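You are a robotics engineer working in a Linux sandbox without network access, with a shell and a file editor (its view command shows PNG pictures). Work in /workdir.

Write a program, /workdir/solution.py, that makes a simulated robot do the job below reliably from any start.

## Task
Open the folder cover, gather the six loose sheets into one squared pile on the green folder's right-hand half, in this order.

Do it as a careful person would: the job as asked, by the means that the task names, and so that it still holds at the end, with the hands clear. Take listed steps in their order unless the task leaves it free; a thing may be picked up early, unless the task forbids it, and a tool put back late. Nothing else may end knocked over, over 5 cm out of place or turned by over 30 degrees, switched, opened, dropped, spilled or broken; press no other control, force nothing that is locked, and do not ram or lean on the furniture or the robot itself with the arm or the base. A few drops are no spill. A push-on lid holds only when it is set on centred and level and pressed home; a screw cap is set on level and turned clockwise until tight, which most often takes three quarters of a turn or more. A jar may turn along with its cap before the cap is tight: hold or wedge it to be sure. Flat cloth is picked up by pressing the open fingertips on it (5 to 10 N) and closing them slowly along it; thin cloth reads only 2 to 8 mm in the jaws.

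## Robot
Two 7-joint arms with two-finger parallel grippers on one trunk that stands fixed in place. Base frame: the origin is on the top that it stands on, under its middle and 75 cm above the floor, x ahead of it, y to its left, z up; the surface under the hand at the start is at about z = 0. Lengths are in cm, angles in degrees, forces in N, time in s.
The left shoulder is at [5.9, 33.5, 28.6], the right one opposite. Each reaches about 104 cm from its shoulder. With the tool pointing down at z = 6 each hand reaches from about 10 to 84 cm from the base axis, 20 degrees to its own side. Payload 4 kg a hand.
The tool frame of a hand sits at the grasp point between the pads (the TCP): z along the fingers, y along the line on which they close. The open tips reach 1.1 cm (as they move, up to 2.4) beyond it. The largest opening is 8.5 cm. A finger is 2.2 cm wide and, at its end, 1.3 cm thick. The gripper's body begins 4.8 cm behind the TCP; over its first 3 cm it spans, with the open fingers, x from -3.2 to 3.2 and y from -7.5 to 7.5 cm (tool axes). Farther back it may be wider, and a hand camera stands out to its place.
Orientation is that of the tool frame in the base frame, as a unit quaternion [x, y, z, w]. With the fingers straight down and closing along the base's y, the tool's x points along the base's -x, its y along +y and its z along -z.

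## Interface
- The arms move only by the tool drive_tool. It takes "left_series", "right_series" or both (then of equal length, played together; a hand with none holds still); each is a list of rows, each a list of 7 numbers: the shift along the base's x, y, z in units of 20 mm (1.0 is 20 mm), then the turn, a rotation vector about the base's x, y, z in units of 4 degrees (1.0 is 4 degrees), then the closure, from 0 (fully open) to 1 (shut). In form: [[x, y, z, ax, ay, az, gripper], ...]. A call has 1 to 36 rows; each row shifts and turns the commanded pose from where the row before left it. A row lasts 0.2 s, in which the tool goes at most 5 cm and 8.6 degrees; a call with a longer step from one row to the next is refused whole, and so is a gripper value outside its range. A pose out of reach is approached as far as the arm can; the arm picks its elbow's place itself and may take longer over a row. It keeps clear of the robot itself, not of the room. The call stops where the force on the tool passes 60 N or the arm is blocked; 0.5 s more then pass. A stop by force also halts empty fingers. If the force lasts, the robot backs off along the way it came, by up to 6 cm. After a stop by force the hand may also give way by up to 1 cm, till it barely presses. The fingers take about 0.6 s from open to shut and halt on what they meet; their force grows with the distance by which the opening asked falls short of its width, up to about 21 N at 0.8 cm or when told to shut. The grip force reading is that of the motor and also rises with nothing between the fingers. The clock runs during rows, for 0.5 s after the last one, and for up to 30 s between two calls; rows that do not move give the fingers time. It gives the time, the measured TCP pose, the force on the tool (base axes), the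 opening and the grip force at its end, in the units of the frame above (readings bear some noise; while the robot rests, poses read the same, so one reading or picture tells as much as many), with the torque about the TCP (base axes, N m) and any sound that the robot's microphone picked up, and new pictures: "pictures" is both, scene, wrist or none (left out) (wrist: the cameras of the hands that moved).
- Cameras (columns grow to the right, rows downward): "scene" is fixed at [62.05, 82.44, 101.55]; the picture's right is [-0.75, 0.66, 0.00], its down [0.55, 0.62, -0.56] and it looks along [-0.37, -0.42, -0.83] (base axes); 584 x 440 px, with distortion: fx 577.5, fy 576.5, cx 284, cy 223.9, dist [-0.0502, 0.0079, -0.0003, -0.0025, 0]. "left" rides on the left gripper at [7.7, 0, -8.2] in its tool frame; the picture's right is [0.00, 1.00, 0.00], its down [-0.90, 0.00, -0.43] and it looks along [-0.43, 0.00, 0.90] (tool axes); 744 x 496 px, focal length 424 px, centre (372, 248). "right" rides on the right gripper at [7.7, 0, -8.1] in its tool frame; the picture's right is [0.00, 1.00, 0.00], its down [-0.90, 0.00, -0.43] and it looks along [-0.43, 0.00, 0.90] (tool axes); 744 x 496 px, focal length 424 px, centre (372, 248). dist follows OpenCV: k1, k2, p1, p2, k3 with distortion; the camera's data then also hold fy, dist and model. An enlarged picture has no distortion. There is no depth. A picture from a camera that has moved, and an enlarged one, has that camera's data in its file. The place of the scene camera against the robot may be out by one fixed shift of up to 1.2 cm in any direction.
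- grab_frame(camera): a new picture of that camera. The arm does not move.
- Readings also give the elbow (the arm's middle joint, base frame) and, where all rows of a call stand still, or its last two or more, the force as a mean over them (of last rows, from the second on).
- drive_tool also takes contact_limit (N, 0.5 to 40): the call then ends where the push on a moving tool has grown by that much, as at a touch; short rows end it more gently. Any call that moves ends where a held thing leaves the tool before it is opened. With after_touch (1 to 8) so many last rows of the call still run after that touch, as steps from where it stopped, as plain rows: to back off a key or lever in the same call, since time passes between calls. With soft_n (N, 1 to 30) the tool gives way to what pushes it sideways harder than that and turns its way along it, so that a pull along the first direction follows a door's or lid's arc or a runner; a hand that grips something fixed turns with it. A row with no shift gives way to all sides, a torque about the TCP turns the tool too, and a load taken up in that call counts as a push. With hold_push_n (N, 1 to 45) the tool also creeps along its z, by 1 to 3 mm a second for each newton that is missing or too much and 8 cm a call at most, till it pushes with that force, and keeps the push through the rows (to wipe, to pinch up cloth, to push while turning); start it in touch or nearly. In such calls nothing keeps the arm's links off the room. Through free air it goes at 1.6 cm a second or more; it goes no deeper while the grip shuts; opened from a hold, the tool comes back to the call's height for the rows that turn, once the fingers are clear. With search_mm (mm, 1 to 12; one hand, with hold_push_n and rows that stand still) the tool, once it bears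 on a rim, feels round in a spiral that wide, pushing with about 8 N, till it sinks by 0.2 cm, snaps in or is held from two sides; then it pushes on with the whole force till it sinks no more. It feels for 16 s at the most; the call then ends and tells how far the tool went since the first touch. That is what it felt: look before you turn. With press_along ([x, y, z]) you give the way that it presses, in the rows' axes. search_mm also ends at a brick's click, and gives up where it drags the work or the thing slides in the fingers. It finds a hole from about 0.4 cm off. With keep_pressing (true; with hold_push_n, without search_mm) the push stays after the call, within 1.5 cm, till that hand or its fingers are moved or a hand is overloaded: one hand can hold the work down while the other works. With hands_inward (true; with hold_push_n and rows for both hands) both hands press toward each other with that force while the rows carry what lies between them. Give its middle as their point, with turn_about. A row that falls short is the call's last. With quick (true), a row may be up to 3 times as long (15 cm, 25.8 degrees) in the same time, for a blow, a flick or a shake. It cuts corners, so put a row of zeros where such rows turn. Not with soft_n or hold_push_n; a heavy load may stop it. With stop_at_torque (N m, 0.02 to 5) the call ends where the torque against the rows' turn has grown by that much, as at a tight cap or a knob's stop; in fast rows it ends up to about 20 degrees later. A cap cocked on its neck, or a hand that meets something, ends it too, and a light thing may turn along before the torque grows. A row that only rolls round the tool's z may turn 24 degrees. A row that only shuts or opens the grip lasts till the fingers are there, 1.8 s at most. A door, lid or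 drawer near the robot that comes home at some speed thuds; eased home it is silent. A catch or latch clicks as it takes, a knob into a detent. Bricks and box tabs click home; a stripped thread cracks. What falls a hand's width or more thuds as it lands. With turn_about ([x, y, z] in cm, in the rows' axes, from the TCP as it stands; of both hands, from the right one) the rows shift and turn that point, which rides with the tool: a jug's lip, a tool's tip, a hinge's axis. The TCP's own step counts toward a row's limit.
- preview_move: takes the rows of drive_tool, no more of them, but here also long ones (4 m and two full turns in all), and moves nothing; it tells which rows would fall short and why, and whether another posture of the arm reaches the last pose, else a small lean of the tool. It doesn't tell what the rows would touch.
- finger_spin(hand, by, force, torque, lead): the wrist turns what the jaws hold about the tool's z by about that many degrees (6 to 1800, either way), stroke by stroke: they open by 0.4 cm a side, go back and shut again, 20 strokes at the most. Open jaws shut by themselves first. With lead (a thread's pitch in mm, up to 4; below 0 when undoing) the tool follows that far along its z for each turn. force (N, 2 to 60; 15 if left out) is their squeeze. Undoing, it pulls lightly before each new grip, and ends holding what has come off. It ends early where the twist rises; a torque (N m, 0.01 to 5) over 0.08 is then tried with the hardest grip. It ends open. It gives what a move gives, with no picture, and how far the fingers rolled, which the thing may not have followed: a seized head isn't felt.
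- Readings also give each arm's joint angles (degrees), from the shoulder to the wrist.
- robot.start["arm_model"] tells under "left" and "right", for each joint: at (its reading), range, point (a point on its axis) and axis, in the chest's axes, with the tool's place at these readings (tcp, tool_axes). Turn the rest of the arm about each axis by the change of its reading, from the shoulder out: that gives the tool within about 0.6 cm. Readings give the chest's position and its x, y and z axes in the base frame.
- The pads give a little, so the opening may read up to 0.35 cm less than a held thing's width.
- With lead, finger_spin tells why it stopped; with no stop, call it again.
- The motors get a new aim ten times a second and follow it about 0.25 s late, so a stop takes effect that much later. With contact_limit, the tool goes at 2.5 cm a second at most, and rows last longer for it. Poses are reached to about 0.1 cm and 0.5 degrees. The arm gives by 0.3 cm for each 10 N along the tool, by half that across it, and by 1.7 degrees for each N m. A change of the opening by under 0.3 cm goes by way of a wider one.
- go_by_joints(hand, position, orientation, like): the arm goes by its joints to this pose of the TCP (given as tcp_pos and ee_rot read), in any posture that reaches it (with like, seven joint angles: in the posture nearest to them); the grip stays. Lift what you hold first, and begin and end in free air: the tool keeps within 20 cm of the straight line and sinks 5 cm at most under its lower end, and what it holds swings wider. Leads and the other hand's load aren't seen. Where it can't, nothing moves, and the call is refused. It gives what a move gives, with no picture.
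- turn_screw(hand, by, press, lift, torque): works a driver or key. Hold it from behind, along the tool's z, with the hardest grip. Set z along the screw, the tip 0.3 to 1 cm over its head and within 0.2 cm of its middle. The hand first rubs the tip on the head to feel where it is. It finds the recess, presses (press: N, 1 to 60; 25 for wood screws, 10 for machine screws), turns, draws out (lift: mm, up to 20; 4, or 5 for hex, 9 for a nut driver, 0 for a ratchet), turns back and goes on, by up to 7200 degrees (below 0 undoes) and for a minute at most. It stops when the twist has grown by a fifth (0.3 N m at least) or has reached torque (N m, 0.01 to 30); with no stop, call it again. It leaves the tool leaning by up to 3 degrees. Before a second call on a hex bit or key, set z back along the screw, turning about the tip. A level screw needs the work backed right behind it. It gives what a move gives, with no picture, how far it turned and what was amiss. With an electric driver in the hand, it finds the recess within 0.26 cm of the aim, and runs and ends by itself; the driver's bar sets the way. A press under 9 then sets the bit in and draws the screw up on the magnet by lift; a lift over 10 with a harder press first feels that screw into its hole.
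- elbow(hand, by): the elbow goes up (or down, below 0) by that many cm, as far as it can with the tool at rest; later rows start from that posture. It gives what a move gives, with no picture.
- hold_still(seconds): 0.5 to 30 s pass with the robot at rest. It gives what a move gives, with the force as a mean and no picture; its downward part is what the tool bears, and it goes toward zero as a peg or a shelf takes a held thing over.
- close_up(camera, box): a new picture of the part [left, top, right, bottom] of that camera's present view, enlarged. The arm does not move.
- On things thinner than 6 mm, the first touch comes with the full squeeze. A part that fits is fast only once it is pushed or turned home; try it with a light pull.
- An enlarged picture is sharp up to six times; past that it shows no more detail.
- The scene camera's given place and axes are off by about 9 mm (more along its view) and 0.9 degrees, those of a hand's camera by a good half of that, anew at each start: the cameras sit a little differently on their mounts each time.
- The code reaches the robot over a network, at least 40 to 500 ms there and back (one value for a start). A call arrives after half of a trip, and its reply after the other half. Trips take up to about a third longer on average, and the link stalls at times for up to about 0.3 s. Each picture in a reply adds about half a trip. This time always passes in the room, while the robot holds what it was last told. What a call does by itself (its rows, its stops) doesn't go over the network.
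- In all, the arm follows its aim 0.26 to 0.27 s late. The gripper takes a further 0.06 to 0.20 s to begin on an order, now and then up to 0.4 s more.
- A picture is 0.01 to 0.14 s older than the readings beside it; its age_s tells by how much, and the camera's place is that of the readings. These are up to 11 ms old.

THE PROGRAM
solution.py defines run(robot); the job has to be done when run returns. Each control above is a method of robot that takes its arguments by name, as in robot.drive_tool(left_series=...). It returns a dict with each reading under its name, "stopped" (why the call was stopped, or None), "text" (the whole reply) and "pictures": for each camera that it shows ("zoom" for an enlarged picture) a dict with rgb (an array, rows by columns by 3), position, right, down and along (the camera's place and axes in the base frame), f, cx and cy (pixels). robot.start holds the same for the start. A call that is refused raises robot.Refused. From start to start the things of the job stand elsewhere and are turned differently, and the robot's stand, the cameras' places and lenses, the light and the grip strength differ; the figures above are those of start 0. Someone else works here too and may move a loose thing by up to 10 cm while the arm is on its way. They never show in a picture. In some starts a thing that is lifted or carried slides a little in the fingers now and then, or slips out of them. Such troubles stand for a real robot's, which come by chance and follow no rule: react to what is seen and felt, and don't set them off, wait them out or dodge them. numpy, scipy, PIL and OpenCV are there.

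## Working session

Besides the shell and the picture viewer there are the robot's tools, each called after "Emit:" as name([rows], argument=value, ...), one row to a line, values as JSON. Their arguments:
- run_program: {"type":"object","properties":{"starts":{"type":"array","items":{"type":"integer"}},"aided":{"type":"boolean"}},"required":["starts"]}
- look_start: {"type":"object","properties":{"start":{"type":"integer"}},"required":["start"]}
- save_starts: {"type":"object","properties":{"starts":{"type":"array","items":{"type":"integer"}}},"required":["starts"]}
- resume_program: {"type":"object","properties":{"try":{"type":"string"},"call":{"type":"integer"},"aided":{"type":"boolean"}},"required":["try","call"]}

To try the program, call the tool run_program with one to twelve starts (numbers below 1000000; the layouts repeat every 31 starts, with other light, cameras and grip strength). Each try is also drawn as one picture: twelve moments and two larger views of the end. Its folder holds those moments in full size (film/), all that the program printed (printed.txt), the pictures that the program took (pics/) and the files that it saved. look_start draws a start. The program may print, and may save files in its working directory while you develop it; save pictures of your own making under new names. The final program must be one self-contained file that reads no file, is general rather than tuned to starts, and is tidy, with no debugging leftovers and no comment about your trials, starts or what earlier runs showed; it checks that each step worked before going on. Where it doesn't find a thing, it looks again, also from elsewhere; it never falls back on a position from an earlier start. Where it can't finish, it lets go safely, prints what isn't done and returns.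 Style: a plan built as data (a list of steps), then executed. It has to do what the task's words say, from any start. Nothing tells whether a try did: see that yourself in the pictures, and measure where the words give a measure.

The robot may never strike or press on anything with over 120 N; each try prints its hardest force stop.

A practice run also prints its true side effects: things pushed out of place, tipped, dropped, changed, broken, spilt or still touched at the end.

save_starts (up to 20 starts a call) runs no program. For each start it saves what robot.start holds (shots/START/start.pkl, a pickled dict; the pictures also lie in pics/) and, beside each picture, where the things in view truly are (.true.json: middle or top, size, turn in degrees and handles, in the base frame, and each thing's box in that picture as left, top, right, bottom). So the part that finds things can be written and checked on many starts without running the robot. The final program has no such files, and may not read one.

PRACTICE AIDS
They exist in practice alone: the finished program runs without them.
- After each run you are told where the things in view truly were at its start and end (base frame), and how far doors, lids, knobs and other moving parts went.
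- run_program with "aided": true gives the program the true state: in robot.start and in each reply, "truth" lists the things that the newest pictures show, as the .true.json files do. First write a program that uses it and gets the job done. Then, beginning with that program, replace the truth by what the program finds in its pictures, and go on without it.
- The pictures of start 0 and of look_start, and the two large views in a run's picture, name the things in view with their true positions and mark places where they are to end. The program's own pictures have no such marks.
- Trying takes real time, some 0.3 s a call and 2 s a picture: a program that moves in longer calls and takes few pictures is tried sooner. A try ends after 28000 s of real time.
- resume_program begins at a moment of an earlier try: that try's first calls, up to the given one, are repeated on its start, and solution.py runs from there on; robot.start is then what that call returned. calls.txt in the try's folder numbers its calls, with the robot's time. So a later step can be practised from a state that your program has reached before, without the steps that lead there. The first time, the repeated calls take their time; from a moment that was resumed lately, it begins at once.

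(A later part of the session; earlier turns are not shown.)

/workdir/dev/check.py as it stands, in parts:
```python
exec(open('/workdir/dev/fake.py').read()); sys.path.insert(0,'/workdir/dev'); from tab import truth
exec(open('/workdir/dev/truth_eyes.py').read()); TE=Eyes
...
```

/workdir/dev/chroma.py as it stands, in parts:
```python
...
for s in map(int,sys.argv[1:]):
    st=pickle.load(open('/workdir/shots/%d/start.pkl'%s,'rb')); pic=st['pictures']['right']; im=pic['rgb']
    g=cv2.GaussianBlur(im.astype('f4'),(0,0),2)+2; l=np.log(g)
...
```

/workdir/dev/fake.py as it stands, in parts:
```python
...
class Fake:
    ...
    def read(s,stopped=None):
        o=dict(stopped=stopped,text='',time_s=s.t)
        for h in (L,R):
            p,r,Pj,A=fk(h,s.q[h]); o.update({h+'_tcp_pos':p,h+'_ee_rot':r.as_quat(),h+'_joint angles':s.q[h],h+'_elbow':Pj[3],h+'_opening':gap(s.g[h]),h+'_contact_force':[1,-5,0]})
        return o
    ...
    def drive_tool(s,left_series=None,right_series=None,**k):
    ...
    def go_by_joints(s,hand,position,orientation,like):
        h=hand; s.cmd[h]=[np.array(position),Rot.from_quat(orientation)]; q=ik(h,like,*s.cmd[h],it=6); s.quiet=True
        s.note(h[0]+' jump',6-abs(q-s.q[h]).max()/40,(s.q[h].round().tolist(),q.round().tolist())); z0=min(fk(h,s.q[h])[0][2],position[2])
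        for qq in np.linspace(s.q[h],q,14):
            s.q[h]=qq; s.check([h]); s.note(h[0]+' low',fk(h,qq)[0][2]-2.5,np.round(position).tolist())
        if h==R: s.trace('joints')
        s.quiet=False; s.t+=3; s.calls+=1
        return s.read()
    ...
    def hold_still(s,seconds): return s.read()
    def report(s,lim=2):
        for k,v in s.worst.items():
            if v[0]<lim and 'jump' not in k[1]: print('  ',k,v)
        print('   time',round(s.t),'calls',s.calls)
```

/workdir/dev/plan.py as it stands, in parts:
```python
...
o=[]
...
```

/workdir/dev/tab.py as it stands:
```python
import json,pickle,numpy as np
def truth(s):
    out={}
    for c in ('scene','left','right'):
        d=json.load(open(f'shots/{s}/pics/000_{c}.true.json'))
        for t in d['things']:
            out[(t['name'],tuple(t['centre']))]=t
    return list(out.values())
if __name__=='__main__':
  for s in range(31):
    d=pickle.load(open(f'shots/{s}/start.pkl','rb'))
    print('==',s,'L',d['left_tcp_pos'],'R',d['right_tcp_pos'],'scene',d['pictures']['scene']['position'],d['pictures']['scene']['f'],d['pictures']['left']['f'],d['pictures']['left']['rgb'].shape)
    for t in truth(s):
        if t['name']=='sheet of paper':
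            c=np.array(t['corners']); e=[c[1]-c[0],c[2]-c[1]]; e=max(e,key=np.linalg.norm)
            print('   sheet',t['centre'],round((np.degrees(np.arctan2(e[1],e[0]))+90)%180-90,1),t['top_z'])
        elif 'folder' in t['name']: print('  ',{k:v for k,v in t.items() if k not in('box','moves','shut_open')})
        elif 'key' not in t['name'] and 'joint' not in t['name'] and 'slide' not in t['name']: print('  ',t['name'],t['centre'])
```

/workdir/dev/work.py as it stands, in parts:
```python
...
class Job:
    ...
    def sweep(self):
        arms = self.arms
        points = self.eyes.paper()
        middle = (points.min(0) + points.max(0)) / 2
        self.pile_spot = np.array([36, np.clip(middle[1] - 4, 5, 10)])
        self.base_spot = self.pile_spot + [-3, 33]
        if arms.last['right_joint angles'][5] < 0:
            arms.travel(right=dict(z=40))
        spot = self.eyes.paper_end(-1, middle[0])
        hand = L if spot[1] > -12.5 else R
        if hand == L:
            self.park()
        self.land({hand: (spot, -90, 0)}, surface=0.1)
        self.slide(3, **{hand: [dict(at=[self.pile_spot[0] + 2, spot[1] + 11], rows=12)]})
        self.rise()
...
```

```bash
cd /workdir && mkdir -p dev/old dev/looks && mv dev/work_v*.py dev/motion_v*.py dev/lib?.py dev/skills.py dev/plan.py dev/rep.pkl dev/m0.png dev/m1.png dev/old/ && cp dev/log?.txt dev/joints?.txt dev/old/ && cat > dev/p1_arms.py <<'EOF'
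"""Opens the folder and brings the loose sheets onto its right-hand half as one squared pile.

Paper creases in the jaws, so all is done by sliding. The sheets are pushed aside to make room, the
cover is opened with two hands, the sheets are squared between the hands, the folder is slipped under
the pile, and the pile is slid home. After each step the left hand's camera looks down on the desk.
Lengths are in cm, angles in degrees, forces in N.
"""
import re
from collections import namedtuple
from itertools import zip_longest

import cv2
import numpy as np
from scipy.optimize import least_squares
from scipy.spatial.transform import Rotation as Rot

L, R = 'left', 'right'
SIDES = ((L, 1), (R, -1))
SHOULDER = {L: np.array([6.0, 33.0, 28.6]), R: np.array([6.0, -33.0, 28.6])}
UPPER_ARM, FOREARM, HAND = 42.1, 31.4, 31.0
FINGER = 1.1                        # half of a finger's width
HOVER = 9.0
SHEET = np.array([14.85, 10.5])     # half sizes of an A4 sheet
FOLDER = np.array([15.4, 12.25])    # half sizes of the shut folder: along the spine, across it


class Trouble(Exception):
    """A move or a look did not go as planned."""


# ---------------------------------------------------------------- geometry

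def unit(angle):
    return np.array([np.cos(np.radians(angle)), np.sin(np.radians(angle))])


def heading(vector):
    return float(np.degrees(np.arctan2(vector[1], vector[0])))


def wrap(angle, period=360):
    return (angle + period / 2) % period - period / 2


def length(vector):
    return float(np.linalg.norm(vector))


class Frame(namedtuple('Frame', 'centre yaw')):
    """A place on the desk. The x of a sheet or the folder runs along its long side;
    the folder's y points from its free edge to its spine."""

    @property
    def axes(self):
        return np.array([unit(self.yaw), unit(self.yaw + 90)])

    def at(self, x, y):
        return self.centre + np.array([x, y]) @ self.axes

    def local(self, points):
        return (points - self.centre) @ self.axes.T


def orient(yaw, lean=0.0, roll=0.0):
    """Fingers down, closing across unit(yaw); the hand's camera stands out towards -unit(yaw)."""
    return Rot.from_euler('ZYX', [yaw, 180 + lean, roll], degrees=True)


def gap(grip):
    return float(np.interp(grip, [0, .25, .5, .75, 1], [8.53, 6.51, 4.39, 2.24, 0.0]))


def tip(grip):
    """How far the fingertips reach beyond the TCP."""
    return float(np.interp(grip, [0, .25, .5, .75, 1], [1.05, 1.78, 2.22, 2.42, 2.42]))


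def toe(point, outward, tilt, grip, side, **more):
    """The waypoint that tilts the hand outward and puts the inner tip edge of its lower finger at this point."""
    yaw = outward - 90 * side
    offset = orient(yaw, 0, tilt * side).apply([0, side * gap(grip) / 2, tip(grip)])
    return dict(at=np.asarray(point, float) - offset, yaw=yaw, lean=0, roll=tilt * side, grip=grip, **more)


def posture(hand, place, turn):
    """Joint angles for a pose. The right upper arm points across to the left, away
    from what stands beside its shoulder; the left elbow is uppermost."""
    mirror = np.diag([1, 1 if hand == R else -1, 1])
    tool = Rot.from_matrix(mirror @ turn.as_matrix() @ mirror)
    wrist = mirror @ (place - SHOULDER[hand]) - tool.apply([0, 0, HAND])
    span = length(wrist)
    axis = wrist / span
    side = np.cross([0, 0, 1], axis) / length(axis[:2])
    along = min((span ** 2 + UPPER_ARM ** 2 - FOREARM ** 2) / (2 * span), UPPER_ARM)
    elbows = [axis * along + np.sqrt(UPPER_ARM ** 2 - along ** 2) * (unit(swing) @ [np.cross(axis, side), side])
              for swing in (range(81) if hand == R else [0])]
    elbow = min(elbows, key=lambda e: abs(heading(e) - 83))

    def pointing(vector):
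        return [heading(vector), heading([vector[2], length(vector[:2])])]

    first = pointing(elbow)
    if elbow[:2] @ wrist[:2] < 0 and hand == L:
        first = [first[0] + 180, -first[1]]
    upper = Rot.from_euler('ZY', first, degrees=True)
    second = pointing(upper.inv().apply(wrist - elbow))
    third = ((upper * Rot.from_euler('ZY', second, degrees=True)).inv() * tool).as_euler('ZYZ', degrees=True)
    return [float(wrap(q)) for q in (*first, -second[0], second[1], -third[0], third[1], 180 - third[2])]


# ---------------------------------------------------------------- the arms

class Arms:
    """Turns waypoints into rows. A waypoint is a dict with any of: at (place), by (shift), z, yaw,
    lean, roll, grip, and rows (the least number of rows to spend on it)."""

    FIELDS = dict(z=2, yaw=3, lean=4, roll=5, grip=6)

    def __init__(self, robot):
        self.robot = robot
        self.last = robot.hold_still(seconds=0.5)
        self.aim = {hand: np.zeros(7) for hand in (L, R)}
        self.resync(L, R)

    def place(self, hand):
        return np.array(self.last[hand + '_tcp_pos'], float)

    def turn(self, hand):
        return Rot.from_quat(self.last[hand + '_ee_rot'])

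    def force(self, hand):
        return np.array(self.last[hand + '_contact_force'], float)

    def resync(self, *hands):
        for hand in hands:
            yaw, lean, roll = (self.turn(hand) * orient(0).inv()).as_euler('ZYX', degrees=True)
            self.aim[hand][:6] = [*self.place(hand), yaw, lean, -roll]

    def target(self, now, point):
        new = now.copy()
        at, by = point.get('at', ()), point.get('by', ())
        new[:len(at)] = at
        new[:len(by)] += by
        for name, index in self.FIELDS.items():
            new[index] = point.get(name, new[index])
        new[3] = now[3] + wrap(new[3] - now[3])
        return new

    def poses(self, ways):
        """One pose for each row and hand, such that the hands pass their waypoints together."""
        poses = {hand: [self.aim[hand]] for hand in ways}
        for points in zip_longest(*ways.values(), fillvalue={}):
            goals = {hand: self.target(poses[hand][-1], point) for hand, point in zip(ways, points)}
            steps = [goals[hand] - poses[hand][-1] for hand in ways]
            count = max([point.get('rows', 1) for point in points]
                        + [max(length(step[:3]) / 4, length(step[3:6]) / 8) for step in steps])
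            for hand in ways:
                poses[hand] += list(np.linspace(poses[hand][-1], goals[hand], int(np.ceil(count)) + 1)[1:])
        return {hand: np.array(way) for hand, way in poses.items()}

    @staticmethod
    def rows(poses):
        spins = [(orient(*b[3:6]) * orient(*a[3:6]).inv()).as_rotvec(degrees=True) for a, b in zip(poses, poses[1:])]
        return np.c_[np.diff(poses[:, :3], axis=0) / 2, np.array(spins) / 4, poses[1:, 6].clip(0, 1)].tolist()

    def move(self, ways, **options):
        """Plays each hand's list of waypoints."""
        poses, push = self.poses(ways), options.get('hold_push_n')
        for _ in range(20):
            self.last = self.robot.drive_tool(
                **{hand + '_series': self.rows(way[:37]) for hand, way in poses.items()}, **options)
            stopped = self.last['stopped'] or ''
            brushed = re.search(r'row (\d+).*held thing left', stopped)
            short = [float(cm) for cm in re.findall(r'short by ([\d.]+) cm', self.last['text'])]
            for hand, way in poses.items():
                rest = way[min(int(brushed[1]) if brushed else 36, len(way) - 1):]
                self.aim[hand] = rest[0].copy()
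                if stopped or short:
                    self.resync(hand)
                elif push:
                    self.aim[hand][2] = self.place(hand)[2] - 0.03 * push
                if push:
                    rest[:, 2] += self.aim[hand][2] - rest[0, 2]
                if brushed:     # paper that slips off a finger ends the call: take up the way again
                    rest = np.vstack([np.linspace(self.aim[hand], rest[0], 3), rest[1:]])
                poses[hand] = np.vstack([self.aim[hand], rest[1:]])
            if stopped and not brushed:
                raise Trouble(stopped)
            if max(short, default=0) > 1.5:
                raise Trouble('a place is out of reach')
            if all(len(way) == 1 for way in poses.values()):
                return
        raise Trouble('a move keeps being stopped')

    def slide(self, force, ways):
        """Plays the waypoints while the hands bear down with this force."""
        self.move(ways, hold_push_n=force, press_along=[0, 0, -1])

    def hold(self, hand, force):
        """The hand keeps bearing down while the other one works."""
        self.move({hand: [dict(rows=2)]}, hold_push_n=force, keep_pressing=True)

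    def rise(self):
        self.resync(L, R)
        low = {hand: [dict(z=HOVER)] for hand in (L, R) if self.aim[hand][2] < HOVER - 0.5}
        if low:
            self.move(low)

    def swing(self, hand, point):
        """Goes to the waypoint by the joints, arriving with the elbow where it is clear of the room."""
        new = self.target(self.aim[hand], point)
        turn = orient(*new[3:6])
        self.last = self.robot.go_by_joints(hand=hand, position=new[:3].tolist(), orientation=turn.as_quat().tolist(),
                                            like=posture(hand, new[:3], turn))
        self.resync(hand)

    def glide(self, point):
        """Takes the left hand to the waypoint in a line, turning it the way round that its last joint allows."""
        now = self.aim[L]
        new = self.target(now, point)
        slack = [heading(pose[:2] - SHOULDER[L][:2]) - 180 for pose in (now, new)]
        wound = slack[0] - self.last['left_joint angles'][6]
        new[3] = now[3] + slack[1] + wrap(new[3] - slack[1]) - wound - wrap(now[3] - wound)
        self.move({L: [dict(at=pose[:3], yaw=pose[3], lean=pose[4], roll=pose[5], grip=pose[6])
                       for pose in np.linspace(now, new, 4)[1:]]})
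EOF
cat > dev/aid2.py <<'EOF'
import builtins,fcntl,pickle
_LOG=[None]
def print(*a,**k):
    if _LOG[0] is None: builtins.print(*a,**k)
    else:
        with open(_LOG[0],'a') as f: builtins.print(*a,**k,file=f)
def ticket(name='counter'):
    with open('/workdir/dev/'+name,'a+') as f:
        fcntl.flock(f,fcntl.LOCK_EX); f.seek(0); n=len(f.read()); f.write('x')
    return n
def setlog(k): builtins.print('log',k); _LOG[0]='/workdir/dev/log%s.txt'%k; open(_LOG[0],'w').close()
np.set_printoptions(precision=2,suppress=True,linewidth=200)
EOF
cat > solution.py <<'EOF'
for _f in ('p1_arms','aid2'): exec(open('/workdir/dev/%s.py'%_f).read())
def run(robot):
    k=ticket(); setlog(k); a=Arms(robot)
    def j(t): print(t,'t%.1f'%a.last['time_s'],np.round(a.last['left_joint angles']),a.last['left_elbow'],np.round(a.last['right_joint angles']))
    j('start')
    if a.last['right_joint angles'][5]<0: a.swing(R,dict(z=40))
    a.swing(R,dict(at=[14,0,18],yaw=-180,lean=0,roll=0)); j('park')
    st=lambda y:dict(at=[34.6,y,44.3],yaw=-180,lean=25.5,roll=0,grip=0)
    a.swing(L,st(62)); out=[]
    for y in (62,40,10,-8):
        a.glide(st(y)); j(y); o=robot.grab_frame(camera=L); out.append((y,o['pictures'][L],o['truth']))
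    pickle.dump(out,open('/workdir/dev/looks/s%d.pkl'%k,'wb'))
    a.glide(dict(at=[55,8,12],yaw=0,lean=0)); j('xf'); a.glide(dict(at=[33,24,12],yaw=90)); j('yf'); a.glide(st(10)); j('back')
EOF
rm -f dev/counter
cat > dev/chk0.py <<'EOF'
import sys,pickle
exec(open('/workdir/dev/fake.py').read())
exec(open('/workdir/dev/p1_arms.py').read())
def offset(s): return (0,0) if s in (0,25) else (5,-20) if s in (15,26) else (-5,-20) if s==28 else (0,-20) if s in (6,9,10,13,16,19,27) else (5,5)
for s in map(int,sys.argv[1:]):
    f=Fake(offset(s),pickle.load(open('/workdir/shots/%d/start.pkl'%s,'rb'))); a=Arms(f); print('start',s)
    if a.last['right_joint angles'][5]<0: a.swing(R,dict(z=40))
    f.tag='park'; a.swing(R,dict(at=[14,0,18],yaw=-180,lean=0,roll=0))
    st=lambda y:dict(at=[34.6,y,44.3],yaw=-180,lean=25.5,roll=0,grip=0)
    f.tag='first'; a.swing(L,st(62))
    for y in (62,40,10,-8):
        f.tag=str(y); a.glide(st(y))
        if s==0: print(y,f.q[L].round(),a.last['left_elbow'].round(),f.q[R].round(),a.last['right_elbow'].round())
    f.tag='rest';a.glide(dict(at=[55,8,12],yaw=0,lean=0)); a.glide(dict(at=[33,24,12],yaw=90)); a.glide(st(10))
    f.report(3)
EOF
python dev/chk0.py 0 1 2 3 4 5 6 7 8 9 10 11 12 13 14 15 16 17 18 19 20 21 22 23 24 25 26 27 28 29 30 2>&1 | cut -c1-170 | grep -v "time\|'rest'" | head -120
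```

```text
start 0
62 [-62.   2.   0.  85. -23.  81.  64.] [ 6. 34. 71.] [ 82.  14.   7. 117.  -2.  49. -74.] [  8. -23.  69.]
40 [-56. -21. -16. 102. -22.  79.  40.] [-3. 21. 68.] [ 82.  14.   7. 117.  -2.  49. -74.] [  8. -23.  69.]
10 [-62. -41. -52.  91. -35.  88.   3.] [-8.  9. 60.] [ 82.  14.   7. 117.  -2.  49. -74.] [  8. -23.  69.]
-8 [-75. -49. -67.  65. -47.  99. -18.] [-3.  2. 56.] [ 82.  14.   7. 117.  -2.  49. -74.] [  8. -23.  69.]
   ('park', 'r rmon') (1.5, ('upper', [14.0, 0.0, 18.0]))
   ('10', 'l pole') (2.8, ('fore', [35.0, 10.0, 44.0]))
   ('-8', 'l pole') (-5.2, ('fore', [35.0, -8.0, 44.0]))
   ('-8', 'arms') (0.9, ('fore', 'fore', [35.0, -8.0, 44.0], [14.0, 0.0, 18.0]))
start 1
   ('10', 'l pole') (2.8, ('fore', [35.0, 10.0, 44.0]))
   ('-8', 'l pole') (-5.2, ('fore', [35.0, -8.0, 44.0]))
   ('-8', 'arms') (0.9, ('fore', 'fore', [35.0, -8.0, 44.0], [14.0, 0.0, 18.0]))
start 2
   ('10', 'l pole') (2.8, ('fore', [35.0, 10.0, 44.0]))
   ('-8', 'l pole') (-5.2, ('fore', [35.0, -8.0, 44.0]))
   ('-8', 'arms') (0.9, ('fore', 'fore', [35.0, -8.0, 44.0], [14.0, 0.0, 18.0]))
start 3
   ('10', 'l pole') (2.8, ('fore', [35.0, 10.0, 44.0]))
   ('-8', 'l pole') (-5.2, ('fore', [35.0, -8.0, 44.0]))
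   ('-8', 'arms') (0.9, ('fore', 'fore', [35.0, -8.0, 44.0], [14.0, 0.0, 18.0]))
start 4
   ('10', 'l pole') (2.8, ('fore', [35.0, 10.0, 44.0]))
   ('-8', 'l pole') (-5.2, ('fore', [35.0, -8.0, 44.0]))
   ('-8', 'arms') (0.9, ('fore', 'fore', [35.0, -8.0, 44.0], [14.0, 0.0, 18.0]))
start 5
   ('10', 'l pole') (2.8, ('fore', [35.0, 10.0, 44.0]))
   ('-8', 'l pole') (-5.2, ('fore', [35.0, -8.0, 44.0]))
   ('-8', 'arms') (0.9, ('fore', 'fore', [35.0, -8.0, 44.0], [14.0, 0.0, 18.0]))
start 6
   ('10', 'l pole') (2.8, ('fore', [35.0, 10.0, 44.0]))
   ('-8', 'l pole') (-5.2, ('fore', [35.0, -8.0, 44.0]))
   ('-8', 'arms') (0.9, ('fore', 'fore', [35.0, -8.0, 44.0], [14.0, 0.0, 18.0]))
start 7
   ('park', 'r rmon') (2.6, ('upper', [14.0, 0.0, 18.0]))
   ('10', 'l pole') (2.8, ('fore', [35.0, 10.0, 44.0]))
   ('-8', 'l pole') (-5.2, ('fore', [35.0, -8.0, 44.0]))
   ('-8', 'arms') (0.9, ('fore', 'fore', [35.0, -8.0, 44.0], [14.0, 0.0, 18.0]))
start 8
   ('10', 'l pole') (2.8, ('fore', [35.0, 10.0, 44.0]))
   ('-8', 'l pole') (-5.2, ('fore', [35.0, -8.0, 44.0]))
   ('-8', 'arms') (0.9, ('fore', 'fore', [35.0, -8.0, 44.0], [14.0, 0.0, 18.0]))
start 9
   ('10', 'l pole') (2.8, ('fore', [35.0, 10.0, 44.0]))
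   ('-8', 'l pole') (-5.2, ('fore', [35.0, -8.0, 44.0]))
   ('-8', 'arms') (0.9, ('fore', 'fore', [35.0, -8.0, 44.0], [14.0, 0.0, 18.0]))
start 10
   ('10', 'l pole') (2.8, ('fore', [35.0, 10.0, 44.0]))
   ('-8', 'l pole') (-5.2, ('fore', [35.0, -8.0, 44.0]))
   ('-8', 'arms') (0.9, ('fore', 'fore', [35.0, -8.0, 44.0], [14.0, 0.0, 18.0]))
start 11
   ('park', 'r joint') (-2.2, (np.int64(6), 117, [14.0, 0.0, 18.0]))
   ('10', 'l pole') (2.8, ('fore', [35.0, 10.0, 44.0]))
   ('-8', 'l pole') (-5.2, ('fore', [35.0, -8.0, 44.0]))
   ('-8', 'arms') (0.9, ('fore', 'fore', [35.0, -8.0, 44.0], [14.0, 0.0, 18.0]))
start 12
   ('10', 'l pole') (2.8, ('fore', [35.0, 10.0, 44.0]))
   ('-8', 'l pole') (-5.2, ('fore', [35.0, -8.0, 44.0]))
   ('-8', 'arms') (0.9, ('fore', 'fore', [35.0, -8.0, 44.0], [14.0, 0.0, 18.0]))
start 13
   ('10', 'l pole') (2.8, ('fore', [35.0, 10.0, 44.0]))
   ('-8', 'l pole') (-5.2, ('fore', [35.0, -8.0, 44.0]))
   ('-8', 'arms') (0.9, ('fore', 'fore', [35.0, -8.0, 44.0], [14.0, 0.0, 18.0]))
start 14
   ('10', 'l pole') (2.8, ('fore', [35.0, 10.0, 44.0]))
   ('-8', 'l pole') (-5.2, ('fore', [35.0, -8.0, 44.0]))
   ('-8', 'arms') (0.9, ('fore', 'fore', [35.0, -8.0, 44.0], [14.0, 0.0, 18.0]))
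start 15
   ('10', 'l pole') (2.8, ('fore', [35.0, 10.0, 44.0]))
   ('-8', 'l pole') (-5.2, ('fore', [35.0, -8.0, 44.0]))
   ('-8', 'arms') (0.9, ('fore', 'fore', [35.0, -8.0, 44.0], [14.0, 0.0, 18.0]))
start 16
   ('10', 'l pole') (2.8, ('fore', [35.0, 10.0, 44.0]))
   ('-8', 'l pole') (-5.2, ('fore', [35.0, -8.0, 44.0]))
   ('-8', 'arms') (0.9, ('fore', 'fore', [35.0, -8.0, 44.0], [14.0, 0.0, 18.0]))
start 17
   ('10', 'l pole') (2.8, ('fore', [35.0, 10.0, 44.0]))
   ('-8', 'l pole') (-5.2, ('fore', [35.0, -8.0, 44.0]))
   ('-8', 'arms') (0.9, ('fore', 'fore', [35.0, -8.0, 44.0], [14.0, 0.0, 18.0]))
start 18
   ('10', 'l pole') (2.8, ('fore', [35.0, 10.0, 44.0]))
   ('-8', 'l pole') (-5.2, ('fore', [35.0, -8.0, 44.0]))
   ('-8', 'arms') (0.9, ('fore', 'fore', [35.0, -8.0, 44.0], [14.0, 0.0, 18.0]))
start 19
   ('10', 'l pole') (2.8, ('fore', [35.0, 10.0, 44.0]))
   ('-8', 'l pole') (-5.2, ('fore', [35.0, -8.0, 44.0]))
   ('-8', 'arms') (0.9, ('fore', 'fore', [35.0, -8.0, 44.0], [14.0, 0.0, 18.0]))
start 20
   ('10', 'l pole') (2.8, ('fore', [35.0, 10.0, 44.0]))
   ('-8', 'l pole') (-5.2, ('fore', [35.0, -8.0, 44.0]))
   ('-8', 'arms') (0.9, ('fore', 'fore', [35.0, -8.0, 44.0], [14.0, 0.0, 18.0]))
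start 21
   ('10', 'l pole') (2.8, ('fore', [35.0, 10.0, 44.0]))
   ('-8', 'l pole') (-5.2, ('fore', [35.0, -8.0, 44.0]))
   ('-8', 'arms') (0.9, ('fore', 'fore', [35.0, -8.0, 44.0], [14.0, 0.0, 18.0]))
start 22
   ('10', 'l pole') (2.8, ('fore', [35.0, 10.0, 44.0]))
   ('-8', 'l pole') (-5.2, ('fore', [35.0, -8.0, 44.0]))
   ('-8', 'arms') (0.9, ('fore', 'fore', [35.0, -8.0, 44.0], [14.0, 0.0, 18.0]))
start 23
   ('10', 'l pole') (2.8, ('fore', [35.0, 10.0, 44.0]))
   ('-8', 'l pole') (-5.2, ('fore', [35.0, -8.0, 44.0]))
   ('-8', 'arms') (0.9, ('fore', 'fore', [35.0, -8.0, 44.0], [14.0, 0.0, 18.0]))
start 24
   ('10', 'l pole') (2.8, ('fore', [35.0, 10.0, 44.0]))
   ('-8', 'l pole') (-5.2, ('fore', [35.0, -8.0, 44.0]))
   ('-8', 'arms') (0.9, ('fore', 'fore', [35.0, -8.0, 44.0], [14.0, 0.0, 18.0]))
start 25
   ('park', 'r rmon') (2.4, ('upper', [14.0, 0.0, 18.0]))
   ('10', 'l pole') (2.8, ('fore', [35.0, 10.0, 44.0]))
   ('-8', 'l pole') (-5.2, ('fore', [35.0, -8.0, 44.0]))
   ('-8', 'arms') (0.9, ('fore', 'fore', [35.0, -8.0, 44.0], [14.0, 0.0, 18.0]))
start 26
   ('10', 'l pole') (2.8, ('fore', [35.0, 10.0, 44.0]))
   ('-8', 'l pole') (-5.2, ('fore', [35.0, -8.0, 44.0]))
   ('-8', 'arms') (0.9, ('fore', 'fore', [35.0, -8.0, 44.0], [14.0, 0.0, 18.0]))
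start 27
   ('10', 'l pole') (2.8, ('fore', [35.0, 10.0, 44.0]))
   ('-8', 'l pole') (-5.2, ('fore', [35.0, -8.0, 44.0]))
   ('-8', 'arms') (0.9, ('fore', 'fore', [35.0, -8.0, 44.0], [14.0, 0.0, 18.0]))
```

```bash
cd /workdir && sed -i 's/at=\[34.6,y,44.3\],yaw=-180,lean=25.5/at=[42.7,y,45],yaw=-180,lean=15/; s/(62,40,10,-8)/(62,40,20,3)/' solution.py dev/chk0.py && python dev/chk0.py 0 1 6 11 15 28 2>&1 | cut -c1-170
```

```text
start 0
62 [-45.  13.   0.  67. -11.  89.  45.] [13. 40. 69.] [ 82.  14.   7. 117.  -2.  49. -74.] [  8. -23.  69.]
40 [-28.  -2. -13.  84.  -4.  83.  14.] [ 4. 33. 71.] [ 82.  14.   7. 117.  -2.  49. -74.] [  8. -23.  69.]
20 [-10.   2. -35.  81.   7.  84. -25.] [ 7. 34. 71.] [ 82.  14.   7. 117.  -2.  49. -74.] [  8. -23.  69.]
3 [ 19.  19. -43.  64.  26.  93. -56.] [19. 29. 68.] [ 82.  14.   7. 117.  -2.  49. -74.] [  8. -23.  69.]
   ('park', 'r rmon') (1.5, ('upper', [14.0, 0.0, 18.0]))
   time 25 calls 9
start 1
   time 25 calls 9
start 6
   time 25 calls 9
start 11
   ('park', 'r joint') (-2.2, (np.int64(6), 117, [14.0, 0.0, 18.0]))
   time 25 calls 9
start 15
   time 25 calls 9
start 28
   ('start', 'r joint') (1.2, (np.int64(6), 114, [37.0, 6.0, 40.0]))
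   ('park', 'r joint') (1.2, (np.int64(6), 114, [14.0, 0.0, 18.0]))
   time 28 calls 10
```

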